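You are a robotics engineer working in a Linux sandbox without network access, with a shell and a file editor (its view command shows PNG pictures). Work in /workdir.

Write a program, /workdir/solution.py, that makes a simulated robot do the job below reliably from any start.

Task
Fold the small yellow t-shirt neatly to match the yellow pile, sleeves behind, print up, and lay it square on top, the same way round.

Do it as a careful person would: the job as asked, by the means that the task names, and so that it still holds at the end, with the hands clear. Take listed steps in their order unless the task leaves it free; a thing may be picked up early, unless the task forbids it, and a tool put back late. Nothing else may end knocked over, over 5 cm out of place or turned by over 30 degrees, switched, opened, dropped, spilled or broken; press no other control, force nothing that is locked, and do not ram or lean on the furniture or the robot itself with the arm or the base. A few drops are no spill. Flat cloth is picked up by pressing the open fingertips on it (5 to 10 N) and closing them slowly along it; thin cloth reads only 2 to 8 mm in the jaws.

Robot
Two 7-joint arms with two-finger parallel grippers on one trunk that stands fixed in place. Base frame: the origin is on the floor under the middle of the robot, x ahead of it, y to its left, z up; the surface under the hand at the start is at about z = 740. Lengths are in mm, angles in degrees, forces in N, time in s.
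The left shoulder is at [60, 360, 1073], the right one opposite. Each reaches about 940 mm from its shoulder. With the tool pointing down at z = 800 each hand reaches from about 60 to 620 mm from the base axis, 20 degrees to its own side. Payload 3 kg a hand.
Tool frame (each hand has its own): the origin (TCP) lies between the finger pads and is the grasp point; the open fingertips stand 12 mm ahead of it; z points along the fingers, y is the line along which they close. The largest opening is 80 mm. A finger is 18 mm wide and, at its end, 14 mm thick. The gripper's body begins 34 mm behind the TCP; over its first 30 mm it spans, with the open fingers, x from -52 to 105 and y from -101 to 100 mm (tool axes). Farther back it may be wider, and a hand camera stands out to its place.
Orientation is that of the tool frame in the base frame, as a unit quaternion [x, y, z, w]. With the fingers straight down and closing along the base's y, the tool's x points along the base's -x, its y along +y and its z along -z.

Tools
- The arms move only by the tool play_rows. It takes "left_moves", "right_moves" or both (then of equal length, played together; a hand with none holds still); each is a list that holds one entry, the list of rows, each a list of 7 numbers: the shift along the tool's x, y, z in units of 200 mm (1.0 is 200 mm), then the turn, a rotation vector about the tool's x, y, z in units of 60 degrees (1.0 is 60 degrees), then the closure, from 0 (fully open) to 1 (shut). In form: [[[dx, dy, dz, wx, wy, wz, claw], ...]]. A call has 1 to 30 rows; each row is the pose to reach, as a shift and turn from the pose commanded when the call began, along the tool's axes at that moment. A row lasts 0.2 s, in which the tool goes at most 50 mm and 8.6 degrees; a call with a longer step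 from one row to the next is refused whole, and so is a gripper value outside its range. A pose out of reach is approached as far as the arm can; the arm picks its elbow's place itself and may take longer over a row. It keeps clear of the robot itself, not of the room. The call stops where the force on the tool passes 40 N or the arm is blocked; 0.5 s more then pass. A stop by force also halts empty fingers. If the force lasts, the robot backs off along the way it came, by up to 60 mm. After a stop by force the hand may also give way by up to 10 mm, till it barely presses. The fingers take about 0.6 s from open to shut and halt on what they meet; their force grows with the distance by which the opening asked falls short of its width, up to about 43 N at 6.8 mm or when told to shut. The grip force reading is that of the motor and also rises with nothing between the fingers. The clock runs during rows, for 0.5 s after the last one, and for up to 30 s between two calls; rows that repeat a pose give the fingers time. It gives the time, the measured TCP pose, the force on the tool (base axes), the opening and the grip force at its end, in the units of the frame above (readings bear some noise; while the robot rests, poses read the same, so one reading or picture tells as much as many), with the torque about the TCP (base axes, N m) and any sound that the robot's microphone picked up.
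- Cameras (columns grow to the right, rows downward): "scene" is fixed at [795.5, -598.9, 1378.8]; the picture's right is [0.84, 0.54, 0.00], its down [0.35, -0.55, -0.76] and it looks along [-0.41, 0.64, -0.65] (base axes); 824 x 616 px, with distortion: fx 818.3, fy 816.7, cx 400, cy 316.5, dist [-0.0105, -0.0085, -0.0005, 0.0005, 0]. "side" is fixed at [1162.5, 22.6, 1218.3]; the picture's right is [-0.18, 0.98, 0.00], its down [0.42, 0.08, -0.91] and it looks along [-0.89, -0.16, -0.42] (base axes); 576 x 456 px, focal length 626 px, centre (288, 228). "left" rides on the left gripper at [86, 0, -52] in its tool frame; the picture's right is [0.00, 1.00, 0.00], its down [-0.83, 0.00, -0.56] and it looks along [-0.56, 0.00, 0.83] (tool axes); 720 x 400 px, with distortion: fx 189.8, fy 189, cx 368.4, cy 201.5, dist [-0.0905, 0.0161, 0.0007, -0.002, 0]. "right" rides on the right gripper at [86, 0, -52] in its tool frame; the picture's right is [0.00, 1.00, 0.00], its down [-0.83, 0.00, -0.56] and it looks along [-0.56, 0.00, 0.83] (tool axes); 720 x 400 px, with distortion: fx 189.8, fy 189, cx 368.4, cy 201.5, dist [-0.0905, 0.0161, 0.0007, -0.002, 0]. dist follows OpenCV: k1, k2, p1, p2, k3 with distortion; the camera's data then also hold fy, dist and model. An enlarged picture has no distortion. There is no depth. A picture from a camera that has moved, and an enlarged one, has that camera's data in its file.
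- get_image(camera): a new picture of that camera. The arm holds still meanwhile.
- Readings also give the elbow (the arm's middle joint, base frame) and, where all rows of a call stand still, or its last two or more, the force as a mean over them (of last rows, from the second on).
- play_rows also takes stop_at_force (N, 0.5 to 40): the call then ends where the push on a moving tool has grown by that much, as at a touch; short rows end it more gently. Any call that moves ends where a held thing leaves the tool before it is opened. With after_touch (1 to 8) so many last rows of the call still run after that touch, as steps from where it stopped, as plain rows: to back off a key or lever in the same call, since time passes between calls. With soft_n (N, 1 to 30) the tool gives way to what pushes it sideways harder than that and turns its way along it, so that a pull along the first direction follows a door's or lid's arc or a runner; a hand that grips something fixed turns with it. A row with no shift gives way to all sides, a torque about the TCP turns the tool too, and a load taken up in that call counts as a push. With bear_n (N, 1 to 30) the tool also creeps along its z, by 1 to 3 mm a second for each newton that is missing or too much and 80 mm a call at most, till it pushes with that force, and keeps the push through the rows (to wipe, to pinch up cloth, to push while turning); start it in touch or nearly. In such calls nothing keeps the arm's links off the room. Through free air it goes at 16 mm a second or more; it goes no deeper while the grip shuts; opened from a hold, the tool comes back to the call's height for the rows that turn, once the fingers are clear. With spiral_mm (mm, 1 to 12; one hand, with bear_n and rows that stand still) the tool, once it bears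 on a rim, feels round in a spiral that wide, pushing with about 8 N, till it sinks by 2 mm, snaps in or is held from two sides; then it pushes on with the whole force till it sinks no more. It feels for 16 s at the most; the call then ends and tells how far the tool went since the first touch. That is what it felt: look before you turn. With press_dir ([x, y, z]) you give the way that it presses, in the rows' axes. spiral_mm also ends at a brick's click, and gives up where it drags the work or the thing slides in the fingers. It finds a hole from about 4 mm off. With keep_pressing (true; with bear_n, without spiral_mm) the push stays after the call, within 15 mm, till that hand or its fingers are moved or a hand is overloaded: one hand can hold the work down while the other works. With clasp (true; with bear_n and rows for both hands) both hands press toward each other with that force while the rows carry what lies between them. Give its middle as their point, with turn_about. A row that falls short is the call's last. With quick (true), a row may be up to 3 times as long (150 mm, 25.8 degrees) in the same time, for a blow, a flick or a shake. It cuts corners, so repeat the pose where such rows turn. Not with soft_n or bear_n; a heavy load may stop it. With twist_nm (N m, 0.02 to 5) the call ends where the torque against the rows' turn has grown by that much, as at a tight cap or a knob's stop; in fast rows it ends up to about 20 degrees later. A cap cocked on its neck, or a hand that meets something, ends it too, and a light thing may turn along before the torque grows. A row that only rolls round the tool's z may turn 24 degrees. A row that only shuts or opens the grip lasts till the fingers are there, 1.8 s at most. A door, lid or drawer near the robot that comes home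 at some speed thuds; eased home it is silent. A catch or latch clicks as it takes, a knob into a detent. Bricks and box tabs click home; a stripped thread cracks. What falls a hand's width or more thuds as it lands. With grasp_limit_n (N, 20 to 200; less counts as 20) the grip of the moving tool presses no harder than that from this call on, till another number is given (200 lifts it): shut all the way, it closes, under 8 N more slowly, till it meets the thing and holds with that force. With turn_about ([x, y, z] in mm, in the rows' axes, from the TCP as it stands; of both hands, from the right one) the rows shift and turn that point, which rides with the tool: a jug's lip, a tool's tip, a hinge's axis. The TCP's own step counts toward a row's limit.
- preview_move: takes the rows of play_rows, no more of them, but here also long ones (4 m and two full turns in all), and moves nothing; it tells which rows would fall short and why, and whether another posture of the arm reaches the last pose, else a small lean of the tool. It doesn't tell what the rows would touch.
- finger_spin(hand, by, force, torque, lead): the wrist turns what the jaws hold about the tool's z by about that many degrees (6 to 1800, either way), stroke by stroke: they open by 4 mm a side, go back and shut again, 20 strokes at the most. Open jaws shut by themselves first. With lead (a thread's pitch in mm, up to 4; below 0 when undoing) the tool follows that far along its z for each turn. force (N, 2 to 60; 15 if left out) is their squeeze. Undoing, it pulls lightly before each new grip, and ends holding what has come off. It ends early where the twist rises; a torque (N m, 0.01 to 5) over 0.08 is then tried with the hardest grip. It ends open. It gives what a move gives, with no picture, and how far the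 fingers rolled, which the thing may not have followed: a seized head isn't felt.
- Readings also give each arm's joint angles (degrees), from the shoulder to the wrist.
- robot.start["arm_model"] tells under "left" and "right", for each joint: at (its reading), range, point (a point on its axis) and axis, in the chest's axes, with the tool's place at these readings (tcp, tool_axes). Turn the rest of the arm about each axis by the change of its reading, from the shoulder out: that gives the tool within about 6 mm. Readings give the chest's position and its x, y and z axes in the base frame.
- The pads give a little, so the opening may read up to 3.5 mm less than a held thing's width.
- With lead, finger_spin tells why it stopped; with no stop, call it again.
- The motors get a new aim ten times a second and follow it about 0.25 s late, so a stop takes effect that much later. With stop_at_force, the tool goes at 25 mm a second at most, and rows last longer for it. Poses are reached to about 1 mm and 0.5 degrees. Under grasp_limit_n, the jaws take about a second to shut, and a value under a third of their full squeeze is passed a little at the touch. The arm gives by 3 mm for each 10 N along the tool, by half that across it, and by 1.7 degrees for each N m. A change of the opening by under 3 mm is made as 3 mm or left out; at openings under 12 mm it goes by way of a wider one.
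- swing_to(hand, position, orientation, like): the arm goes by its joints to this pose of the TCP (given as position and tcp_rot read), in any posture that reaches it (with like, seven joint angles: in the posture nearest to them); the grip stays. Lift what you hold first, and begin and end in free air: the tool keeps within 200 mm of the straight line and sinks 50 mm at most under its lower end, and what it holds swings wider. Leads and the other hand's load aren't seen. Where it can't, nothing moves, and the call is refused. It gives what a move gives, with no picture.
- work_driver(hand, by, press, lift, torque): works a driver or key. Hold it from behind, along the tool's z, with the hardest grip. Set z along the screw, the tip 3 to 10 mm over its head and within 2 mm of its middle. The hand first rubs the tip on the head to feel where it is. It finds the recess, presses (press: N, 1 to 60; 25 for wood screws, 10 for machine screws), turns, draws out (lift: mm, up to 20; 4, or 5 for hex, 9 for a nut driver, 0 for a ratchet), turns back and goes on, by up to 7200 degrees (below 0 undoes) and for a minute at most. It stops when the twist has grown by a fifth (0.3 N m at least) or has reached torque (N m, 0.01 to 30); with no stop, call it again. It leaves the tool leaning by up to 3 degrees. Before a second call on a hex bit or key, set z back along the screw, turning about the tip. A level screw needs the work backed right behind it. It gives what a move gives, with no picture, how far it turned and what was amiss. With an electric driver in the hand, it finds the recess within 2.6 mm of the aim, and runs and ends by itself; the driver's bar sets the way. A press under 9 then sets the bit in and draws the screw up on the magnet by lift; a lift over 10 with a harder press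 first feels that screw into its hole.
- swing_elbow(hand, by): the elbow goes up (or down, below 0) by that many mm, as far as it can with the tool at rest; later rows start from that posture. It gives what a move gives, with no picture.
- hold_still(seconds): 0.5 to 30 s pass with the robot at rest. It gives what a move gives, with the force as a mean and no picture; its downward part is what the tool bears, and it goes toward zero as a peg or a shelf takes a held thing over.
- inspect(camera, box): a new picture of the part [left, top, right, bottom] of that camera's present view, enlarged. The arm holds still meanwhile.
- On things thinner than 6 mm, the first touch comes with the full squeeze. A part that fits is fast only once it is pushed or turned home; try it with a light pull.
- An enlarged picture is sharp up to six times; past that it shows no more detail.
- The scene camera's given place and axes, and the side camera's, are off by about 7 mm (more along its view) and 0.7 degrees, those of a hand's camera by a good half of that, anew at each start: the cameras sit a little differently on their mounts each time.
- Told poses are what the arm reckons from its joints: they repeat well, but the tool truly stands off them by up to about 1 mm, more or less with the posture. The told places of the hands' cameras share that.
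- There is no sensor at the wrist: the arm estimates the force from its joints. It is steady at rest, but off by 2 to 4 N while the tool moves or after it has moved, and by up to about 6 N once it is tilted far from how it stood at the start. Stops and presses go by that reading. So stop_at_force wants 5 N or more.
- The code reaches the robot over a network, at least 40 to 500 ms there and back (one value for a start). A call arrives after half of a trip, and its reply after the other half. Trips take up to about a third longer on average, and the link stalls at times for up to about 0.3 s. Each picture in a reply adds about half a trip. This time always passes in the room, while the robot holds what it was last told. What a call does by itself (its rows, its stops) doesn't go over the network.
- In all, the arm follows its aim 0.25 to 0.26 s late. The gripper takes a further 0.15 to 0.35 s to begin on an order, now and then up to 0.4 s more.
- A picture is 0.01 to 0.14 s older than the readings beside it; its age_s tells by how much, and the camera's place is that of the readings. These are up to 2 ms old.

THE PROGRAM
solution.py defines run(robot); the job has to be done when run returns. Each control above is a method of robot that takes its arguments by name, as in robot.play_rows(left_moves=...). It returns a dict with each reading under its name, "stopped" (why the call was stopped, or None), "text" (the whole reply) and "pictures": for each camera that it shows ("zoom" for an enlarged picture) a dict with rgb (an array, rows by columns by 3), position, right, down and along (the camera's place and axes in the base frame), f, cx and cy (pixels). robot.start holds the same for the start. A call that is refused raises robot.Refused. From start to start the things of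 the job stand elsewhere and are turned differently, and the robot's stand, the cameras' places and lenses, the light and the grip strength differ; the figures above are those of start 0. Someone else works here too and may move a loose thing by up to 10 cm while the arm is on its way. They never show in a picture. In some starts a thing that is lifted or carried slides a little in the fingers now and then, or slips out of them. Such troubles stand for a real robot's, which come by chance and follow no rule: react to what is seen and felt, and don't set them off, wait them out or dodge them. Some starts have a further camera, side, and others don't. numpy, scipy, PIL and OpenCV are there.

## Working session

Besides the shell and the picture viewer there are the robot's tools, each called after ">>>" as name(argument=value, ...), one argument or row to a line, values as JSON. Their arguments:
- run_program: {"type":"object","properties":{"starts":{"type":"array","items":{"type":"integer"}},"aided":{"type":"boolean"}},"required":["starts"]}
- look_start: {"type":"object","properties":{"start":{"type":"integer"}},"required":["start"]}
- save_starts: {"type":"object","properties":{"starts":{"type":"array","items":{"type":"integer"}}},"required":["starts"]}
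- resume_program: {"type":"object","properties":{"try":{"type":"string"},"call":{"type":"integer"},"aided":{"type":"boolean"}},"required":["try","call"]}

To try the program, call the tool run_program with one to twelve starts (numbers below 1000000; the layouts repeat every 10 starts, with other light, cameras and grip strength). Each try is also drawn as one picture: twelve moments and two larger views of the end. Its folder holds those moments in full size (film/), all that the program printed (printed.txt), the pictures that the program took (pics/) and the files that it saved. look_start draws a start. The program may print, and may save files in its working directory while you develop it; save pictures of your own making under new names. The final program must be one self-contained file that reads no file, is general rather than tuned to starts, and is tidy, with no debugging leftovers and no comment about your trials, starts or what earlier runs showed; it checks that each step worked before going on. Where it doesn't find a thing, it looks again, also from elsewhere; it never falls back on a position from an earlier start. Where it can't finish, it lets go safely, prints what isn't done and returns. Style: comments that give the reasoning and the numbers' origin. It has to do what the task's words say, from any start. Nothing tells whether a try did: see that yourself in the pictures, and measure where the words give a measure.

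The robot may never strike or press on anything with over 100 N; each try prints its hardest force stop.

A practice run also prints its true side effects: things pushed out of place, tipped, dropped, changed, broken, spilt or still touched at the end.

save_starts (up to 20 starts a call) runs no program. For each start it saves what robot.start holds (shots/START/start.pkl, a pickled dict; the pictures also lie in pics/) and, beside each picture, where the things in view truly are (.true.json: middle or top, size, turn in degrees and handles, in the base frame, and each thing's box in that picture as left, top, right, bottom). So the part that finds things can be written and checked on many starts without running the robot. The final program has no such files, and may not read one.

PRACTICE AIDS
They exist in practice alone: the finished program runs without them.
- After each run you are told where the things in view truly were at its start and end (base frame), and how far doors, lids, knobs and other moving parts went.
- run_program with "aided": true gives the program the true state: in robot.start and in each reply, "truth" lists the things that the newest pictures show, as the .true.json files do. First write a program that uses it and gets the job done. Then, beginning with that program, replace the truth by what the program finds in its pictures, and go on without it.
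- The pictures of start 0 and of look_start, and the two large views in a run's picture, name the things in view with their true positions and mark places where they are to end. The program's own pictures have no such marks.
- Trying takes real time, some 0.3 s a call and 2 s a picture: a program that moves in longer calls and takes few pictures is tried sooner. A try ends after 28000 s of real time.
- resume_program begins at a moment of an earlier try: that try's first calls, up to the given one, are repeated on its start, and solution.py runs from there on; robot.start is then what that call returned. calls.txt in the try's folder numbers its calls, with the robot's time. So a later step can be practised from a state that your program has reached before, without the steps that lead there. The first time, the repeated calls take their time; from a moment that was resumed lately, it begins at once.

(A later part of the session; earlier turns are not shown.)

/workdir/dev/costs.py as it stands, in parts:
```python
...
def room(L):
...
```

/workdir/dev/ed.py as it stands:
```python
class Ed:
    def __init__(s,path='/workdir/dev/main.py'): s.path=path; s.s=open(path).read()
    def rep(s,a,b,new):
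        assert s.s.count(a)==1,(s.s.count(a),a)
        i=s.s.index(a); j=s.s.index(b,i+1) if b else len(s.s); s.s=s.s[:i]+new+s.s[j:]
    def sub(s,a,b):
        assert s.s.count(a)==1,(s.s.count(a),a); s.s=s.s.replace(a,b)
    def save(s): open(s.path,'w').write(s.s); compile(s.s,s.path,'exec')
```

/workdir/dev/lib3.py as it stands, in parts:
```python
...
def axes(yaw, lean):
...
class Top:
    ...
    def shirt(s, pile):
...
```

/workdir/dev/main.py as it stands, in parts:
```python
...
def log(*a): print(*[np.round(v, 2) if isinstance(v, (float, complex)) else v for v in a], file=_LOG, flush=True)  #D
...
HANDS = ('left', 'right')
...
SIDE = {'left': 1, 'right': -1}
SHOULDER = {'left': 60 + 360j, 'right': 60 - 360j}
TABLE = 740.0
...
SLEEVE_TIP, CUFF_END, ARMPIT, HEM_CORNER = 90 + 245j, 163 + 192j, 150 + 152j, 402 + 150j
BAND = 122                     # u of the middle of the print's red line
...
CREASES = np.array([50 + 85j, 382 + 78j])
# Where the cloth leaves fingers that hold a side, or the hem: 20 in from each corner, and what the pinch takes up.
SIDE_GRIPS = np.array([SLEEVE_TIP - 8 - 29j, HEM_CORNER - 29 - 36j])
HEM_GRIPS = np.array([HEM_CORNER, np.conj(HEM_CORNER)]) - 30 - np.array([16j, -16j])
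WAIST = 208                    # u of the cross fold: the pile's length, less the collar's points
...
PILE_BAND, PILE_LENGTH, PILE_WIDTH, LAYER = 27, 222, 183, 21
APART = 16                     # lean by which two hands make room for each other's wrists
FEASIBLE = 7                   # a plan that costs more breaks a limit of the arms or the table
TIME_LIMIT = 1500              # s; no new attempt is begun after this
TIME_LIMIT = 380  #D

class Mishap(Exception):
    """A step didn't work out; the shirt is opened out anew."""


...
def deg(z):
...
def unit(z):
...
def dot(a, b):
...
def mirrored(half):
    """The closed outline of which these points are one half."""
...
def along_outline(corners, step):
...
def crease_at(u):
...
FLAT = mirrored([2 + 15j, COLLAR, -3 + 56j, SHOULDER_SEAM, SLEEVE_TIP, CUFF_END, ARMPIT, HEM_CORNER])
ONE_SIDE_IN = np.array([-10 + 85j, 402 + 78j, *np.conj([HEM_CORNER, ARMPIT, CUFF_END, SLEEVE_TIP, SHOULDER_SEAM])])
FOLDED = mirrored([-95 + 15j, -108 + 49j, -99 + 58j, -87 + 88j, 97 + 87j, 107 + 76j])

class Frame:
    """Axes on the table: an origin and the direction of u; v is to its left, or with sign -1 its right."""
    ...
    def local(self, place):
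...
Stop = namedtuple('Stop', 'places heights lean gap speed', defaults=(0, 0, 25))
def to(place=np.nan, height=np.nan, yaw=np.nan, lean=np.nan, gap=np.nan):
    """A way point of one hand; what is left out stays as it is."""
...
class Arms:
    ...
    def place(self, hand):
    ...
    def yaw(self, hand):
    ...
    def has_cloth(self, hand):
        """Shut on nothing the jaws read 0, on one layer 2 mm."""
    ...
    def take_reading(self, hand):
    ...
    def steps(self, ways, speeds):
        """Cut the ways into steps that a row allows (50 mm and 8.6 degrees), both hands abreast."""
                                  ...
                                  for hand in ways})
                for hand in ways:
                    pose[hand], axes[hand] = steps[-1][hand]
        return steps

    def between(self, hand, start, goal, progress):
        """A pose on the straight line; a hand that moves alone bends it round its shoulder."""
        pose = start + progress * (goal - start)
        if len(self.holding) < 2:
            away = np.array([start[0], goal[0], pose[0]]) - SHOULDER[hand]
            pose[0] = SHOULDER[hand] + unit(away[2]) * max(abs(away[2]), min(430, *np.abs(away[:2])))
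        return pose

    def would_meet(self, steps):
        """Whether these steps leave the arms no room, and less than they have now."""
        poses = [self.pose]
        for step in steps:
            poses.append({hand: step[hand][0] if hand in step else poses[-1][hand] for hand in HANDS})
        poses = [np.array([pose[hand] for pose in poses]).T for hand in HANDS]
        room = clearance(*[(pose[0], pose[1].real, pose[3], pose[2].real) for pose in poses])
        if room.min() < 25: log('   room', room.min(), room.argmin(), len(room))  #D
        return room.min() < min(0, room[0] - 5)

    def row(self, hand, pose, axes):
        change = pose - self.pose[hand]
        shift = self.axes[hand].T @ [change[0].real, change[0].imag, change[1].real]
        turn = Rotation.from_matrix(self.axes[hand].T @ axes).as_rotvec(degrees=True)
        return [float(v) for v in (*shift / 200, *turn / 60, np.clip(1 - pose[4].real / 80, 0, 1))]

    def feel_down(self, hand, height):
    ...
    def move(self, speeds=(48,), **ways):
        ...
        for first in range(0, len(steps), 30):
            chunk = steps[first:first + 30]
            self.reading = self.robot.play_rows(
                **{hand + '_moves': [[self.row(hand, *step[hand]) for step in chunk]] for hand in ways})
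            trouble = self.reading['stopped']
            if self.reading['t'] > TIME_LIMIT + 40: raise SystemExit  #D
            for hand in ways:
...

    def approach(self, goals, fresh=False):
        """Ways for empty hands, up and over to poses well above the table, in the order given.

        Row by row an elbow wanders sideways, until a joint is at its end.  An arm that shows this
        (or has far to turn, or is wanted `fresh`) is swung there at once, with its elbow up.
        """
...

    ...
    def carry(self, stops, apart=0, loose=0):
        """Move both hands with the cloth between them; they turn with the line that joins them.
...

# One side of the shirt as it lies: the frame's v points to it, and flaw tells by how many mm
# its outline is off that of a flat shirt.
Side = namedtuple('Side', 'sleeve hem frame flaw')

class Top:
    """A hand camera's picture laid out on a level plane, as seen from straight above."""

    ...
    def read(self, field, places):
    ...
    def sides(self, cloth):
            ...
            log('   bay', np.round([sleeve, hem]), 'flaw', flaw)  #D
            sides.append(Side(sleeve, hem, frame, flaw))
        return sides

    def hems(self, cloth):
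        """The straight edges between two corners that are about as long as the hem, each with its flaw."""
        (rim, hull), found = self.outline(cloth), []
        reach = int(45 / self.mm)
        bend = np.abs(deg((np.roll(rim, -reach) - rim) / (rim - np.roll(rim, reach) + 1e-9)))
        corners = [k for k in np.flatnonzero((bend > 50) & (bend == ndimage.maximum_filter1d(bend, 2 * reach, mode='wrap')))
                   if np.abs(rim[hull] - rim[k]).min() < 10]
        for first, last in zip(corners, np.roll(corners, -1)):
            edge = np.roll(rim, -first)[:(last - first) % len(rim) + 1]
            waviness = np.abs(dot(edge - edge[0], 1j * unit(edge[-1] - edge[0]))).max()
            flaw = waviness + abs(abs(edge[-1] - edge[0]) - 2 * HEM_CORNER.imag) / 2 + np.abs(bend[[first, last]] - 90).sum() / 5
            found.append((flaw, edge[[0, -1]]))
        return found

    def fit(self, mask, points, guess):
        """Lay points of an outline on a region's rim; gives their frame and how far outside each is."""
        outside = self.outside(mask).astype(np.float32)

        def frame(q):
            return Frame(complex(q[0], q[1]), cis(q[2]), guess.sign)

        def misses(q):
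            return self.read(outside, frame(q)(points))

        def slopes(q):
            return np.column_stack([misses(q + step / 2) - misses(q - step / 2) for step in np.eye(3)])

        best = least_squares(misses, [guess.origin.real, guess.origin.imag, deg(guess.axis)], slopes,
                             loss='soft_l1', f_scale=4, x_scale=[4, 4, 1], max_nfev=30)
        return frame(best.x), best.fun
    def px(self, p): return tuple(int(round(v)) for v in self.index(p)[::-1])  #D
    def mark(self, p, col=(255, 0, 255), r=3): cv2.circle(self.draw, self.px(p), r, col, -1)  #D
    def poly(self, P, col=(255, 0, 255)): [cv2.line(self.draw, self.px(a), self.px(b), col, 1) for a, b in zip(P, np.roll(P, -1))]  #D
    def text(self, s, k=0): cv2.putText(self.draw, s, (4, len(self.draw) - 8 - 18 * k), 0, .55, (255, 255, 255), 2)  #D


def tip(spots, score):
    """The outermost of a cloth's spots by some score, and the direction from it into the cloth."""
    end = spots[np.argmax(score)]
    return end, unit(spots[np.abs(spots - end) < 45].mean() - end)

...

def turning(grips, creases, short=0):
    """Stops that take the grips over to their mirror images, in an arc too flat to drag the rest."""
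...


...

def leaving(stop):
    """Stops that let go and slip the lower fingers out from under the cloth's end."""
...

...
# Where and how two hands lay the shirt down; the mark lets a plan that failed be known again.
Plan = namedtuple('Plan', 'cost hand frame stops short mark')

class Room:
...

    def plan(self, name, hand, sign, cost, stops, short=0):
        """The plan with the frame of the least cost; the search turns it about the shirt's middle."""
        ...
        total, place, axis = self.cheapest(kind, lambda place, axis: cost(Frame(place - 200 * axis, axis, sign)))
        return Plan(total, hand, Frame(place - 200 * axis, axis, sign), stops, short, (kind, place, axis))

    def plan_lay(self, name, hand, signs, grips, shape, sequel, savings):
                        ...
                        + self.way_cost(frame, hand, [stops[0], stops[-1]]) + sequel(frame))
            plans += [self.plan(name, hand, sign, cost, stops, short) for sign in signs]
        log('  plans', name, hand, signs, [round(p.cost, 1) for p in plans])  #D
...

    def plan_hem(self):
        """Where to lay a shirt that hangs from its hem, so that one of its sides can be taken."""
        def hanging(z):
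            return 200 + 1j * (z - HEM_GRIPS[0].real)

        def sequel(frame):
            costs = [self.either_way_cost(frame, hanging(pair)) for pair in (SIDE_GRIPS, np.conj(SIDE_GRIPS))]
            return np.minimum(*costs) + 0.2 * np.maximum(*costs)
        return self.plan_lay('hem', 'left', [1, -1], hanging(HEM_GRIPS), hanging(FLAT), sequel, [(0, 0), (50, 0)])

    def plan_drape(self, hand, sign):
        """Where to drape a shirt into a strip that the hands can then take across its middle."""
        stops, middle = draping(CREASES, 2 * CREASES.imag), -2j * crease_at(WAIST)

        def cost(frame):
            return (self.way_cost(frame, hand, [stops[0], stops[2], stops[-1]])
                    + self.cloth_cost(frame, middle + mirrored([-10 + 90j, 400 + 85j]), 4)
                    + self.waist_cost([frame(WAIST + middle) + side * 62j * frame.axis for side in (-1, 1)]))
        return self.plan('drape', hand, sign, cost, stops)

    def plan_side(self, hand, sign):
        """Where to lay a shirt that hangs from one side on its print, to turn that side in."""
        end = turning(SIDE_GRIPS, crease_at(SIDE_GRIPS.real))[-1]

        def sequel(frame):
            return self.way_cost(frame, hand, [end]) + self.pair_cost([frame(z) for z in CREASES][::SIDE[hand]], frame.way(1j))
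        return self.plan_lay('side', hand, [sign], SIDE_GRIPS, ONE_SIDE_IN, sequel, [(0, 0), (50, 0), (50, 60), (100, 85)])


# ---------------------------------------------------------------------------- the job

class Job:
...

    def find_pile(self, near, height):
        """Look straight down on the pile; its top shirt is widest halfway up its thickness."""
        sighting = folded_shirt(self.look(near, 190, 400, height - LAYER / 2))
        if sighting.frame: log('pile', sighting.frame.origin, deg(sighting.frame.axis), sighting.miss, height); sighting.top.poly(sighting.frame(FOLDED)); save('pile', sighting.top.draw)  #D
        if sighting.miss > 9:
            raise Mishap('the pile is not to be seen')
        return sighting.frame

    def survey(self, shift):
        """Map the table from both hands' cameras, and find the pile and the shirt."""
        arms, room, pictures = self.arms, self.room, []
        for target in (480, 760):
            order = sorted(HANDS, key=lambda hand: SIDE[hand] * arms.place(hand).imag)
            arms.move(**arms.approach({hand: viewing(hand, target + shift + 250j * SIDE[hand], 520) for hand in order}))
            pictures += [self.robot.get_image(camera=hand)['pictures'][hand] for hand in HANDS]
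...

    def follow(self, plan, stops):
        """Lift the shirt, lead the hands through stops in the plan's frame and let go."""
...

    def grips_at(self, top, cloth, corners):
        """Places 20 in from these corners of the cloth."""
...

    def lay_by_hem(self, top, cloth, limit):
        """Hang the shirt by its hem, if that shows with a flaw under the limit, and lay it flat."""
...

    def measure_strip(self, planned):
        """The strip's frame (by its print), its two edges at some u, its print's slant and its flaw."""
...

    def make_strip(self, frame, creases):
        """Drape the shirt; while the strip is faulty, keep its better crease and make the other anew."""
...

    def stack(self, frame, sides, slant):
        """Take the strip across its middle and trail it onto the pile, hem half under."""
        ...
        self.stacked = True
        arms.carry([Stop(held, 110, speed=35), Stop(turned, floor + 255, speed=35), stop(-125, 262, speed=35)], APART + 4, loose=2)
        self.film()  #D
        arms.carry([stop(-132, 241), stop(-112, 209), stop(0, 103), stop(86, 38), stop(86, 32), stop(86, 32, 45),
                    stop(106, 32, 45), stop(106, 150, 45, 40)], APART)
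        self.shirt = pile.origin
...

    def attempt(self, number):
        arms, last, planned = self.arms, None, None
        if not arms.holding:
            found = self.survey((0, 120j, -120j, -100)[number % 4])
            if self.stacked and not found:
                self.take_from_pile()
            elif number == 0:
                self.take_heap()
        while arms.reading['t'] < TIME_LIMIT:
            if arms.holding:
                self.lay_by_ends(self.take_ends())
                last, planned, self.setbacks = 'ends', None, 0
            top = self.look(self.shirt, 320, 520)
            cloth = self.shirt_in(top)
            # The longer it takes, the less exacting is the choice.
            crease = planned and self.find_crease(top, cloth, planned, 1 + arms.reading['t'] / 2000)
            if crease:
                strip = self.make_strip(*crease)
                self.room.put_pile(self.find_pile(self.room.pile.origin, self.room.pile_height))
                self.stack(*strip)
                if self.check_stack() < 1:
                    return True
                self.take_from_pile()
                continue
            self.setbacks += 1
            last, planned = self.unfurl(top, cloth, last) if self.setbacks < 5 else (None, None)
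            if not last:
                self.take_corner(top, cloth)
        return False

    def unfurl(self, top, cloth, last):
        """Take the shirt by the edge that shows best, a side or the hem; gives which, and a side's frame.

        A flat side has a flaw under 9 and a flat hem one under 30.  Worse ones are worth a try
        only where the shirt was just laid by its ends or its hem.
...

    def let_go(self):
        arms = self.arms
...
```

```bash
cd /workdir && python3 - <<'E'
import sys; sys.path.insert(0,'dev')
from ed import Ed
e=Ed()
e.rep("ONE_SIDE_IN = ","FOLDED = ","")
e.sub("# Where the cloth leaves fingers that hold a side, or the hem: 20 in from each corner, and what the pinch takes up.","# Where the cloth leaves fingers that hold a side, or the hem: 20 in from each corner, and what the pinch takes up.")
# elbow
e.sub('''            chunk = steps[first:first + 30]
''','''            for hand in ways:
                self.raise_elbow(hand)
            chunk = steps[first:first + 30]
''')
e.sub('''    def approach(self, goals, fresh=False):''','''    def raise_elbow(self, hand):
        """Row by row an elbow wanders sideways, until the arm is in its own way."""
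        elbow = complex(*self.reading[hand + '_elbow'][:2]) - SHOULDER[hand]
        wrist = self.place(hand) - 207 * complex(*self.axes[hand][:2, 2]) - SHOULDER[hand]
        if abs(dot(elbow, 1j * unit(wrist))) > 120 and self.height(hand) > 25:
            self.reading = self.robot.swing_elbow(hand=hand, by=200)
            log('  t=%.1f ELBOW' % self.reading['t'], hand, dot(elbow, 1j * unit(wrist)), dot(complex(*self.reading[hand + '_elbow'][:2]) - SHOULDER[hand], 1j * unit(wrist)), self.reading[hand + '_position'], self.reading['stopped'])  #D

    def shake(self, way, rise=0):
        """Shake what hangs from both hands to and fro, so that loose folds fall open."""
        offsets = [0.5, -1, 1, -1, 1, -1, 0.5, 0, 0, 0]
        self.reading = self.robot.play_rows(quick=True, **{hand + '_moves': [[
            self.row(hand, self.pose[hand] + k * to(way, rise, 0, 0, 0), self.axes[hand]) for k in offsets]] for hand in HANDS})
        log('  t=%.1f shake' % self.reading['t'], self.reading['stopped'], [self.reading[h + '_width'] for h in HANDS])  #D
        self.settle(HANDS)

    def approach(self, goals, fresh=False):''')
e.rep("            trouble = self.reading['stopped']\n","    def raise_elbow",'''            for hand in ways:
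                self.pose[hand], self.axes[hand] = chunk[-1][hand]
            log('  t=%.1f (%d rows)' % (self.reading['t'], len(chunk)), *[f"{h[0].upper()} {np.round(self.reading[h + '_position'])} y{self.yaw(h):.0f} w{self.reading[h + '_width']} F{np.round(self.reading[h + '_wrist_force']).astype(int).tolist()} j3 {self.reading[h + '_joint angles'][2]:.0f} e{((complex(*self.reading[h + '_elbow'][:2]) - SHOULDER[h]) / unit(self.place(h) - SHOULDER[h])).imag:.0f}" for h in ways])  #D
            self.settle(ways)

    def settle(self, hands):
        """Check that these hands are where they were sent, and still hold what they held."""
        trouble = self.reading['stopped']
        if self.reading['t'] > TIME_LIMIT + 40: raise SystemExit  #D
        for hand in hands:
            x, y, z = self.reading[hand + '_position']
            miss = np.hypot(abs(complex(x, y) - self.place(hand)), z - TABLE - self.height(hand))
            if miss > 4: log('   MISS', hand, miss, self.pose[hand])  #D
            if miss > 4 or self.reading['stopped']:
                self.take_reading(hand)
            if miss > 25:
                trouble = trouble or f'the {hand} arm fell short'
            if self.pose[hand][4].real > 10:
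                self.holding.discard(hand)
        if trouble: log('   TEXT', [l for l in self.reading['text'].split('\\n') if not l.startswith(('left_', 'right_', 'chest', 't:'))])  #D
        for hand in [hand for hand in self.holding if not self.has_cloth(hand)]:
            self.holding.discard(hand)
            trouble = f'the cloth slipped out of the {hand} hand'
        if trouble:
            raise Mishap(trouble)

''')
e.sub('''        Row by row an elbow wanders sideways, until a joint is at its end.  An arm that shows this
        (or has far to turn, or is wanted `fresh`) is swung there at once, with its elbow up.''','''        An arm whose third joint has wound up (or that has far to turn, or is wanted `fresh`) is
        swung there at once, into a plain posture.''')
# vision
e.rep("    def hems(self, cloth):","    def fit(self, mask, points, guess):",'''    def hems(self, cloth):
        """The straight edges between two corners that have the shirt's body behind them."""
        (rim, hull), found = self.outline(cloth), []
        model, reach = along_outline(FLAT, 10), int(45 / self.mm)
        bend = np.abs(deg((np.roll(rim, -reach) - rim) / (rim - np.roll(rim, reach) + 1e-9)))
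        corners = rim[[k for k in np.flatnonzero((bend > 50) & (bend == ndimage.maximum_filter1d(bend, 2 * reach, mode='wrap')))
                       if np.abs(rim[hull] - rim[k]).min() < 10]]
        for ends in zip(corners, np.roll(corners, -1)):
            if abs(abs(ends[1] - ends[0]) - 2 * HEM_CORNER.imag) < 45:
                axis = 1j * unit(ends[1] - ends[0])
                axis *= np.sign(dot(axis, np.mean(ends) - self.places[cloth].mean()))
                frame, misses = self.fit(cloth, model[model.real > 280], Frame(np.mean(ends) - HEM_CORNER.real * axis, axis))
                log('   hem', np.round(ends), 'flaw', np.abs(misses).mean())  #D
                found.append(Edge(np.array(ends), frame, np.abs(misses).mean()))
        return found

    def print_up(self, frame, cloth):
        """Whether some of the print shows where it belongs in this frame."""
        letters = self.filled(frame(mirrored([70 + 55j, 185 + 55j]))) & cloth & (~self.yellow | (self.redness > 0.14))
        return letters.sum() * self.mm ** 2 > 400

    def creases(self, cloth, hidden):
        """Where a shirt that lies print up is to be pinched for either lengthwise fold.

        Only the neck, the hem and the side by that fold have to lie flat; flaws are 1 at their limits.
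        """
        found, to_hidden, outside = [], self.outside(hidden), self.outside(cloth)
        points = along_outline(FLAT, 8)
        neck, hem = (points.real < 16) & (points.imag > -60), (points.real > 400) & (points.imag > 0) & (points.imag < 120)
        seam = (points.real > 195) & (points.real < 370) & (points.imag > 0)
        for band, sign in ((band, sign) for band in self.bands(cloth)[:1] for sign in (1, -1)):
            axis = band.axis * np.sign(dot(band.axis, self.places[cloth].mean() - band.origin))
            frame = Frame(band.origin - BAND * axis, axis, sign)
            for _ in range(2):
                shown = self.read(to_hidden, frame(points)) > 10
                frame, _ = self.fit(cloth, points[shown & (neck | hem | seam)], frame)
            misses, shift = self.read(outside, frame(points)) * shown, frame.local(band.origin) - BAND
            flaws = (np.abs(misses[neck]).mean() / 8, np.abs(misses[seam]).max() / 20, np.abs(misses[hem]).max() / 18,
                     abs(shift.real) / 18, abs(shift.imag) / 14, abs(deg((band.axis / frame.axis) ** 2)) / 2 / 10)
            # The fold at the neck goes by the print as well, and the fingers must stay on the hem.
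            places = CREASES + [0.5j * shift.imag, -np.median(misses[hem])]
            log('CREASE', sign, 'shift', shift, 'flaws', np.array(flaws), 'band', band_length(self, cloth, band)); self.poly(frame(points[neck | hem | seam]), (255, 0, 255) if sign > 0 else (0, 255, 255)); [self.mark(z, (255, 0, 255) if sign > 0 else (0, 255, 255)) for z in frame(places)]; self.text('%.1f' % max(flaws), sign > 0)  #D
            found.append(Edge(frame(places), frame, max(flaws)))
        return found

''')
e.rep("# One side of the shirt as it lies:","class Top:",'''# Two places by which to take the shirt, the frame in which it lies there (with v toward them, if
# they are on one side), and how far its outline is off that of a flat shirt.
Edge = namedtuple('Edge', 'places frame flaw')
def band_length(top, cloth, band): return np.ptp(np.percentile(band.local(top.places[(top.redness > 0.14) & cloth & (np.abs(top.places - band.origin) < 70)]).imag, [1, 99])).round()  #D


''')
e.sub("sides.append(Side(sleeve, hem, frame, flaw))","sides.append(Edge(np.array([sleeve, hem]), frame, flaw))")
# planning
e.rep("def turning(grips, creases, short=0):","def leaving(stop):",'''def draping(widths):
    """Stops that lay a shirt on its print by one crease and go back over it, which leaves a strip.

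    On the way out the free side is drawn straight, and that fixes where it lies.  On the way back
    the hands keep just slack enough not to drag it, and the new crease rolls along at half their
    speed.  They come down early, so that the flap under them is trailed flat and doesn't buckle.
    """
    out = [Stop(CREASES + 1j * v, np.full(2, height), speed=speed)
           for v, height, speed in ((-335, 390, 45), (-285, 300, 30), (-60, 140, 30), (-165, 155, 30))]
    # A crease ends twice the width from where it would lie flat, and 20 beyond the fingers.
    return out + [Stop(CREASES + 1j * (20 + v - 2 * widths), np.full(2, height), 1j * lean)
                  for v, height, lean in ((95, 80, 14), (50, 48, 20), (0, 36, 20))]


''')
e.sub("Plan = namedtuple('Plan', 'cost hand frame stops short mark')","Plan = namedtuple('Plan', 'cost hand frame stops mark')")
e.sub("def plan(self, name, hand, sign, cost, stops, short=0):","def plan(self, name, hand, sign, cost, stops):")
e.sub("stops, short, (kind, place, axis))","stops, (kind, place, axis))")
e.sub("self.plan(name, hand, sign, cost, stops, short)","self.plan(name, hand, sign, cost, stops)")
e.rep("    def plan_hem(self):","# ---------------------------------------------------------------------------- the job",'''    def plan_hem(self):
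        """Where to lay a shirt that hangs from its hem, so that one of its sides can be taken."""
        def hanging(z):
            return 200 + 1j * (z - HEM_GRIPS[0].real)

        def sequel(frame):
            costs = [self.either_way_cost(frame, hanging(pair)) for pair in (SIDE_GRIPS, np.conj(SIDE_GRIPS))]
            return np.minimum(*costs) + 0.2 * np.maximum(*costs)
        return self.plan_lay('hem', 'left', [1, -1], hanging(HEM_GRIPS), hanging(FLAT), sequel, [(0, 0), (50, 0), (50, 60)])

    def plan_drape(self, hand, sign):
        """Where to drape a shirt into a strip that the hands can then take across its middle."""
        stops, middle = draping(2 * CREASES.imag), -2j * crease_at(WAIST)

        def cost(frame):
            return (self.way_cost(frame, hand, [stops[0], stops[2], stops[-1]])
                    + self.cloth_cost(frame, middle + mirrored([-10 + 90j, 400 + 85j]), 4)
                    + self.waist_cost([frame(WAIST + middle) + side * 62j * frame.axis for side in (-1, 1)]))
        return self.plan('drape', hand, sign, cost, stops)

    def plan_side(self, hand, sign, print_up):
        """Where to lay a shirt that hangs from one side, so that the hands can go on with the other."""
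        def sequel(frame):
            again = self.either_way_cost(frame, np.conj(SIDE_GRIPS))
            if not print_up:
                return again + 3
            return 0.3 * again + self.pair_cost([frame(z) for z in np.conj(CREASES)][::SIDE[hand]], frame.way(1j))
        return self.plan_lay('side', hand, [sign], SIDE_GRIPS, FLAT, sequel, [(0, 30), (0, 80), (50, 80), (95, 110)])


''')
e.rep("    def follow(self, plan, stops):","    def grips_at(",'''    def follow(self, plan, stops, shake=False):
        """Lift the shirt, lead the hands through stops in the plan's frame and let go."""
        log('lay', plan.mark[0][0], plan.cost, plan.hand, plan.frame(200), deg(plan.frame.axis), plan.frame.sign, 'start v', plan.stops[0].places[0].imag, 'end', plan.stops[-1].places[0].imag)  #D
        frame, order, way = plan.frame, slice(None, None, SIDE[plan.hand]), []
        for stop in stops + leaving(stops[-1]):
            places = frame(stop.places)
            # Leaning by 20 degrees, a hand's body comes lower than the pile's top.
            share = np.interp(self.room.map.read(self.room.to_pile, places), [100, 130], [0.4, 1])
            way.append(stop._replace(places=places[order], heights=stop.heights[order], lean=(share * frame.way(stop.lean))[order]))
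        held, first = np.array([self.arms.place(hand) for hand in HANDS]), way[0]
        spread = first.places - first.places.mean()
        over = held.mean() + 0.3 * (self.shirt - held.mean()) + spread * unit(3 * unit((held[0] - held[1]) / spread[0]) + 1)
        self.room.last_plan, self.let_go_at = plan.mark, way[-1].places
        lift = [Stop(over, first.heights - 0.4 * first.heights.max(), speed=45), first]
        if shake:
            self.arms.carry(lift, loose=1)
            shake(self, frame)  #D
            self.arms.carry(way[1:])
        else:
            self.arms.carry(lift + way[1:], loose=1)

''')
e.rep("    def lay_by_hem(self, top, cloth, limit):","    def measure_strip(self, planned):",'''    def lay_by_hem(self, top, cloth):
        """Hang the shirt by its hem, if that lies flat and within reach, and lay it down."""
        for hem in top.hems(cloth):
            places = self.grips_at(top, cloth, hem.places)
            hand = min(HANDS, key=lambda h: self.pair_cost(h, places))
            if hem.flaw < 7 and self.pair_cost(hand, places) < 2 * FEASIBLE:
                [top.mark(z, (255, 0, 255), 5) for z in hem.places]; top.text('%.0f' % hem.flaw, 2); save('hem', top.draw)  #D
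                plan = self.room.plan_hem()
                if plan.cost < 3 * FEASIBLE:
                    self.pinch_pair(hand, places, hem.frame.axis, 30)
                    self.follow(plan, plan.stops, SHAKE)
                    self.shirt = plan.frame(200 - 190j)
                    return True
        return False

    def lay_by_side(self, top, cloth, sides):
        """Hang the shirt by a sleeve's tip and the hem corner under it, and lay it down, print up
        if there is room for that.  The hand at the hem is held lower, so that the hem hangs plumb.
        """
        options = []
        for side, hand in ((side, hand) for side in sides for hand in HANDS):
            places, sign = self.grips_at(top, cloth, side.places), side.frame.sign
            cost, print_up = self.pair_cost(hand, places), top.print_up(side.frame, cloth)
            log('  side', np.round(side.places), 'flaw', side.flaw, 'cost', cost, hand, 'print up', print_up)  #D
            if cost < 2 * FEASIBLE:
                # Laid in a frame of the same sign, the shirt keeps the same face up.
                plans = self.room.plan_side(hand, sign, print_up), self.room.plan_side(hand, -sign, not print_up)
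                options += [(cost + plan.cost + side.flaw, places, side, plan) for plan in plans if plan.cost < 3 * FEASIBLE]
        if not options:
            return False
        _, places, side, plan = min(options, key=lambda option: option[0])
        top.mark(side.places[0], (0, 255, 255), 5); top.mark(side.places[1], (255, 255, 255), 5); top.text('%.0f %s' % (side.flaw, 'UP' if top.print_up(side.frame, cloth) == (plan.frame.sign == side.frame.sign) else 'DOWN'), 2); save('side', top.draw)  #D
        self.pinch_pair(plan.hand, places, side.frame.way(1j), 30)
        self.follow(plan, plan.stops, SHAKE)
        self.shirt = plan.frame(180 - 20j)
        return True

    def unfurl(self, top, cloth, last):
        """Lay the shirt down anew by the edge that shows best; gives which, if any does.

        A flat side has a flaw under 9.  A worse one is worth a try where the shirt was just laid.
        """
        sides = top.sides(cloth)
        if self.lay_by_side(top, cloth, [side for side in sides if side.flaw < 9]):
            return 'side'
        if last != 'hem' and self.lay_by_hem(top, cloth):
            return 'hem'
        if self.lay_by_side(top, cloth, [side for side in sides if 9 <= side.flaw < (17 if last in ('ends', 'hem') else 13)]):
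            return 'side'
        return None

    # -- folding

    def drape(self, creases, errors=0):
        """Take the shirt by the best of these creases and drape it; gives the strip's frame, with v
        toward that crease, or None if none is within reach.  `errors` tell how far out the crease lies.
        """
        options = []
        for crease, hand in ((crease, hand) for crease in creases for hand in HANDS):
            cost = self.pair_cost(hand, crease.places, crease.frame.way(1j))
            if cost < 2 * FEASIBLE:
                plan = self.room.plan_drape(hand, -crease.frame.sign)
                log('  page', hand, crease.frame.sign, crease.flaw, cost, plan.cost)  #D
                options += [(cost + plan.cost + 8 * crease.flaw, crease, plan)] * (plan.cost < 3 * FEASIBLE)
        if not options:
            return None
        _, crease, plan = min(options, key=lambda option: option[0])
        self.pinch_pair(plan.hand, crease.places, crease.frame.way(1j))
        # Most of this crease's error is made up for by the next, so that the width comes out right.
        self.follow(plan, draping(2 * CREASES.imag + 0.3 * errors))
        strip = Frame(plan.frame(-2j * crease_at(WAIST)), plan.frame.axis, crease.frame.sign)
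        self.shirt = strip(200)
        return strip

''')
e.rep("    def make_strip(self, frame, creases):","    def stack(self",'''    def perfect_strip(self, planned):
        """While the strip is faulty, keep its better crease and make the other anew."""
        frame, sides, slant, flaw = self.measure_strip(planned)
        for lenience in (1, 1.2):
            if flaw < lenience:
                break
            distances = np.abs(sides.imag)
            better = np.abs(distances - crease_at(sides.real)).mean(0).argmin()
            turned = Frame(frame.origin, frame.axis, frame.sign * (1 if better else -1))
            errors = np.interp(CREASES.real, sides.real[:, 0], distances[:, better]) - CREASES.imag
            log('REDO', better, errors)  #D
            planned = self.drape([Edge(turned(CREASES + 1j * (errors - 6)), turned, 0)], errors)
            if not planned:
                break
            frame, sides, slant, flaw = self.measure_strip(planned)
        if flaw > 1.5:
            raise Mishap("the sides don't fold evenly")
        return frame, sides, slant

''')
e.sub("stop(-125, 262, speed=35)], APART + 4, loose=2)","stop(-125, 262, speed=35)], APART + 6, loose=2)")
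e.sub("stop(106, 150, 45, 40)], APART)","stop(106, 150, 45, 40)], APART + 6)")
e.rep("    def attempt(self, number):","    def let_go(self):",'''    def attempt(self, number):
        arms, last = self.arms, None
        if not arms.holding:
            found = self.survey((0, 120j, -120j, -100)[number % 4])
            if self.stacked and not found:
                self.take_from_pile()
            elif number == 0:
                self.take_heap()
        while arms.reading['t'] < TIME_LIMIT:
            if arms.holding:
                self.lay_by_ends(self.take_ends())
                last, self.setbacks = 'ends', 0
            top = self.look(self.shirt, 320, 520)
            cloth = self.shirt_in(top)
            # The longer it takes, the less exacting is the choice.
            lenience = 1 + arms.reading['t'] / 2000
            creases = [crease for crease in top.creases(cloth, self.pile_in(top, 20)) if crease.flaw < lenience]
            if creases: save('crease', top.draw)  #D
            planned = self.setbacks < 6 and self.drape(creases)
            if planned:
                strip = self.perfect_strip(planned)
                self.room.put_pile(self.find_pile(self.room.pile.origin, self.room.pile_height))
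                self.stack(*strip)
                if self.check_stack() < 1:
                    return True
                self.take_from_pile()
                continue
            self.setbacks += 1
            last = self.setbacks < 5 and self.unfurl(top, cloth, last)
            if not last:
                self.take_corner(top, cloth)
        return False

''')
e.rep("    def find_pile(self, near, height):","    def survey(self, shift):",'''    def find_pile(self, near, height):
        """Look straight down on the pile; its top shirt is widest halfway up its thickness.

        Where the shirt lies on it or against it, the pile is taken to be where it was last seen.
        """
        sighting = folded_shirt(self.look(near, 190, 400, height - LAYER / 2))
        if sighting.frame: log('pile', sighting.frame.origin, deg(sighting.frame.axis), sighting.miss, height); sighting.top.poly(sighting.frame(FOLDED)); save('pile', sighting.top.draw)  #D
        if sighting.miss < 9:
            return sighting.frame
        if not self.room:
            raise Mishap('the pile is not to be seen')
        return self.room.pile

''')
e.sub("class Mishap(Exception):","SHAKE = False  #D\n\n\nclass Mishap(Exception):")
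e.save()
E
cat > dev/tcrease.py <<'E'
import sys,os,pickle; sys.path.insert(0,'/workdir/dev')
from mkset import *
for s in pickle.load(open('/workdir/w/set_%s.pkl'%sys.argv[1],'rb')):
    if s['h']<500: continue
    t=Top(vis.load(s['f']),s['mid'],380,4,1.5); j=job(Frame(*s['pile'])); c=t.cloth(without=j.pile_in(t,20)); T=s['truth']
    H=[(round(h.flaw,1),int(min(np.abs(h.places-T[:2]).max(),np.abs(h.places[::-1]-T[:2]).max()))) for h in t.hems(c)]
    C=[round(x.flaw,1) for x in t.creases(c,j.pile_in(t,20))]
    face=np.sign(((T[1]-T[0])/(T[4]-T[:2].mean())).imag)
    S=[(round(x.flaw),int(t.print_up(x.frame,c))) for x in t.sides(c) if x.flaw<17]
    if (H and min(H)[0]<14) or (C and min(C)<3): print(s['name'],'hems',H,'creases',C,S)
E
python3 dev/mkset.py 014 015 016; python3 dev/tcrease.py 014_015_016 | sed 's/np.float[36][24]//g'
```

```text
181
110-071 hems [((8.1), 281)] creases [] [(12, 0)]
110-082 hems [((2.2), 36), ((15.1), 296)] creases [] [(16, 0), (12, 0)]
110-095 hems [((3.7), 31), ((15.8), 296), ((16.9), 291)] creases [] [(10, 0), (13, 0)]
111-055 hems [((13.0), 153)] creases [(3.5), (5.9)] [(7, 1)]
111-067 hems [((5.8), 25), ((18.1), 327), ((12.7), 429)] creases [] [(10, 0), (11, 0)]
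111-078 hems [((3.0), 19), ((22.2), 326), ((14.0), 404), ((21.0), 322)] creases [] [(7, 0), (4, 0)]
112-037 hems [((13.3), 174)] creases [(3.0), (5.2)] [(7, 1)]
112-049 hems [((12.7), 338)] creases [] [(10, 0)]
112-069 hems [((13.8), 290), ((6.2), 14), ((6.2), 314)] creases [] [(16, 0), (11, 0)]
112-080 hems [((7.1), 272)] creases [] [(14, 0)]
112-102 hems [((6.2), 292), ((3.9), 11), ((7.7), 312)] creases [] [(15, 0)]
112-113 hems [((8.8), 296), ((11.2), 297), ((7.6), 239), ((2.9), 187)] creases [] []
113-040 hems [((13.3), 149)] creases [] [(4, 0)]
113-055 hems [((15.9), 319), ((10.0), 32), ((10.4), 291)] creases [(1.3), (2.4)] [(9, 1)]
113-067 hems [((9.9), 389), ((13.2), 337), ((8.8), 8), ((8.4), 315)] creases [] [(15, 1), (11, 1)]
113-079 hems [((16.2), 333), ((7.7), 11), ((11.8), 303)] creases [(2.0), (2.0)] [(14, 1), (17, 1), (9, 1)]
113-105 hems [((12.0), 9), ((10.2), 335)] creases [] []
114-035 hems [((10.4), 307), ((9.6), 12), ((3.4), 313)] creases [] [(16, 0)]
114-076 hems [((3.2), 307), ((4.0), 299), ((3.9), 8)] creases [] []
114-087 hems [((1.9), 6), ((4.2), 310), ((5.1), 330)] creases [] []
114-097 hems [((6.1), 17), ((4.6), 305), ((4.8), 329)] creases [] []
114-122 hems [((4.9), 18), ((7.6), 334), ((5.6), 282)] creases [] []
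115-045 hems [((9.6), 149)] creases [] []
115-062 hems [((22.1), 98), ((16.2), 424)] creases [(1.8), (3.9)] []
115-092 hems [] creases [(2.4), (3.7)] []
116-035 hems [((10.7), 86)] creases [] [(14, 0)]
116-045 hems [((13.8), 27), ((10.4), 293)] creases [(2.8), (1.8)] [(16, 0), (12, 1)]
116-055 hems [((9.7), 345), ((5.2), 84)] creases [] [(15, 0)]
116-070 hems [((19.9), 312), ((10.4), 9)] creases [] [(8, 0)]
116-078 hems [((10.7), 391), ((20.8), 288), ((8.0), 44)] creases [(2.9), (2.5)] [(10, 0)]
116-101 hems [((9.4), 78)] creases [] [(11, 1)]
117-042 hems [((11.9), 157)] creases [(3.5), (3.1)] [(11, 1)]
117-054 hems [((7.9), 17)] creases [] []
117-074 hems [((19.6), 312), ((10.4), 16), ((15.8), 318)] creases [] [(7, 0), (4, 0)]
117-104 hems [((21.9), 313), ((10.5), 5), ((15.8), 338)] creases [] [(7, 0), (8, 0)]
117-115 hems [((21.7), 349), ((8.5), 53), ((15.3), 293)] creases [] [(7, 0), (7, 0)]
118-037 hems [((10.2), 147)] creases [] [(8, 0)]
118-056 hems [((8.3), 287), ((6.2), 15), ((3.9), 298)] creases [] []
118-067 hems [((8.5), 335), ((3.7), 3), ((4.8), 298)] creases [] []
118-078 hems [((2.8), 8), ((18.3), 330)] creases [(2.8), (2.8)] [(17, 1), (15, 1)]
118-090 hems [((6.3), 36), ((20.7), 337)] creases [] [(10, 0), (4, 0)]
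119-044 hems [((11.3), 321), ((12.3), 159)] creases [(3.1), (3.1)] [(7, 1)]
119-056 hems [((5.1), 33), ((17.7), 310)] creases [] [(13, 0), (6, 0)]
120-040 hems [((11.0), 165)] creases [(6.4), (3.5)] [(7, 1)]
120-052 hems [((17.1), 333), ((4.2), 18), ((17.1), 287)] creases [] [(8, 0), (6, 0)]
127-075 hems [((20.5), 331), ((7.7), 5), ((15.4), 336)] creases [] [(9, 0), (5, 0)]
130-040 hems [((3.2), 331), ((3.0), 5), ((4.6), 311)] creases [] [(12, 0)]
130-077 hems [((12.5), 286), ((5.6), 377)] creases [] [(12, 0)]
130-088 hems [((8.2), 381)] creases [] [(14, 0)]
130-112 hems [((10.1), 288)] creases [] []
131-098 hems [((11.8), 322), ((5.0), 10), ((4.5), 308)] creases [] [(13, 0)]
132-036 hems [((9.3), 330)] creases [(7.2), (8.5)] []
132-108 hems [((9.3), 153)] creases [] [(8, 0)]
133-037 hems [] creases [(1.8), (1.6)] [(6, 1)]
133-057 hems [((13.0), 353), ((9.4), 363)] creases [] [(10, 0)]
133-090 hems [((20.0), 263), ((13.7), 102)] creases [] [(14, 0)]
133-105 hems [((13.0), 321)] creases [] [(12, 0)]
133-116 hems [((10.1), 329)] creases [] []
134-036 hems [((9.7), 321), ((7.6), 19), ((3.6), 316)] creases [] [(16, 0)]
134-050 hems [((10.6), 222), ((9.8), 312)] creases [(2.4), (4.3)] [(14, 1)]
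134-065 hems [((20.8), 248)] creases [(2.9), (3.2)] []
135-036 hems [((4.8), 335), ((9.7), 277)] creases [] []
135-052 hems [((10.1), 220)] creases [(4.5), (2.9)] [(12, 1)]
135-096 hems [((10.4), 444), ((9.5), 444)] creases [] [(7, 0)]
136-052 hems [((8.4), 313)] creases [] []
136-077 hems [((11.1), 161)] creases [] [(5, 0)]
136-087 hems [((6.3), 352), ((18.8), 321)] creases [] [(13, 0)]
136-132 hems [((8.2), 13), ((8.0), 338)] creases [] []
137-042 hems [((3.9), 3), ((3.8), 323), ((4.1), 338)] creases [] []
137-077 hems [((12.8), 307)] creases [] [(12, 0)]
137-110 hems [((9.9), 301), ((9.1), 215)] creases [] []
138-036 hems [((6.1), 304), ((2.5), 10), ((3.7), 313)] creases [] [(14, 0)]
138-050 hems [((6.3), 308)] creases [] []
139-040 hems [((4.1), 305), ((2.0), 28), ((6.0), 308)] creases [] []
139-053 hems [((12.0), 339), ((8.0), 337), ((7.2), 333)] creases [] []
139-076 hems [] creases [(3.8), (2.5)] [(16, 1)]
139-117 hems [((13.1), 84)] creases [] [(14, 0)]
141-036 hems [((11.7), 85)] creases [] [(9, 0)]
141-061 hems [((10.4), 64)] creases [] [(12, 0)]
141-102 hems [((13.0), 347), ((6.0), 12)] creases [] []
141-116 hems [((12.2), 323), ((10.9), 408)] creases [] [(6, 0)]
145-044 hems [((8.4), 83)] creases [(5.0), (2.9)] []
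145-061 hems [((4.5), 136), ((3.2), 318), ((7.1), 433)] creases [] []
145-087 hems [((8.8), 363)] creases [] []
145-113 hems [((10.5), 193)] creases [(6.5), (3.4)] []
150-043 hems [((9.7), 141)] creases [] [(5, 0)]
150-056 hems [((8.4), 402), ((22.2), 322)] creases [] [(7, 0)]
151-038 hems [((11.0), 323), ((3.0), 10)] creases [] []
151-049 hems [((16.6), 352), ((2.5), 399)] creases [(0.8), (0.7)] [(9, 1), (8, 1)]
151-064 hems [((15.2), 330), ((6.2), 381)] creases [] [(16, 0)]
151-079 hems [((14.4), 344), ((5.5), 388)] creases [] [(15, 0)]
151-125 hems [((7.3), 12), ((10.0), 351)] creases [] [(14, 0)]
151-140 hems [((19.7), 346), ((8.3), 402)] creases [] [(8, 1)]
152-039 hems [] creases [(1.5), (2.2)] [(13, 1)]
152-085 hems [((9.3), 74)] creases [] []
152-097 hems [((11.6), 283), ((16.8), 267)] creases [(2.5), (2.3)] [(11, 1)]
152-108 hems [((16.1), 372), ((12.6), 372)] creases [] []
153-112 hems [((7.7), 211), ((11.2), 247), ((15.7), 247)] creases [] []
153-127 hems [((12.1), 327), ((4.9), 56)] creases [] []
153-145 hems [((9.4), 23), ((12.0), 288), ((7.4), 325)] creases [] []
154-040 hems [((12.4), 161)] creases [] [(8, 0)]
154-055 hems [((21.7), 235), ((7.8), 214)] creases [] [(5, 0)]
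154-068 hems [((6.4), 382), ((18.1), 313)] creases [] [(7, 0)]
155-038 hems [((12.3), 151)] creases [] [(5, 0)]
155-056 hems [((22.9), 330), ((8.6), 385)] creases [] [(4, 0)]
155-070 hems [((8.5), 409), ((19.5), 307)] creases [] [(7, 0)]
156-038 hems [((12.8), 95)] creases [] [(14, 0)]
156-052 hems [((6.0), 266), ((10.6), 310)] creases [] []
156-082 hems [((11.3), 368)] creases [] []
156-170 hems [((9.1), 306)] creases [] [(15, 0)]
157-046 hems [((11.9), 171)] creases [(3.3), (3.4)] [(7, 1)]
157-061 hems [((8.4), 372), ((21.8), 212)] creases [] [(6, 0)]
157-136 hems [((12.3), 110)] creases [] [(10, 0)]
157-149 hems [((8.5), 367)] creases [] [(14, 0)]
158-055 hems [((3.6), 104)] creases [] [(10, 0)]
158-071 hems [((19.0), 314), ((5.9), 395)] creases [] [(7, 0)]
158-162 hems [((11.3), 86)] creases [] []
159-043 hems [((11.3), 110)] creases [] [(9, 0)]
159-091 hems [((11.8), 337), ((7.6), 360)] creases [] [(10, 0)]
159-104 hems [((8.8), 382)] creases [] [(17, 0)]
159-143 hems [((9.2), 133)] creases [(4.6), (4.3)] [(5, 1)]
160-057 hems [((21.9), 314), ((11.2), 335)] creases [] [(5, 0)]
160-085 hems [((8.8), 369), ((18.8), 307)] creases [] [(9, 0)]
160-100 hems [((8.2), 375)] creases [] [(12, 0)]
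160-137 hems [((12.8), 162)] creases [(3.3), (5.0)] [(6, 1)]
167-045 hems [((9.0), 77)] creases [] [(6, 0)]
167-060 hems [((8.9), 385), ((8.9), 215)] creases [] []
167-085 hems [((12.7), 129)] creases [] [(12, 0)]
167-098 hems [((8.9), 355)] creases [] [(15, 0)]
167-124 hems [((12.2), 107)] creases [] [(15, 0)]
167-136 hems [((9.3), 291), ((6.6), 208), ((3.3), 291)] creases [] []
167-158 hems [((7.6), 301), ((9.8), 256), ((9.5), 305)] creases [] []
```

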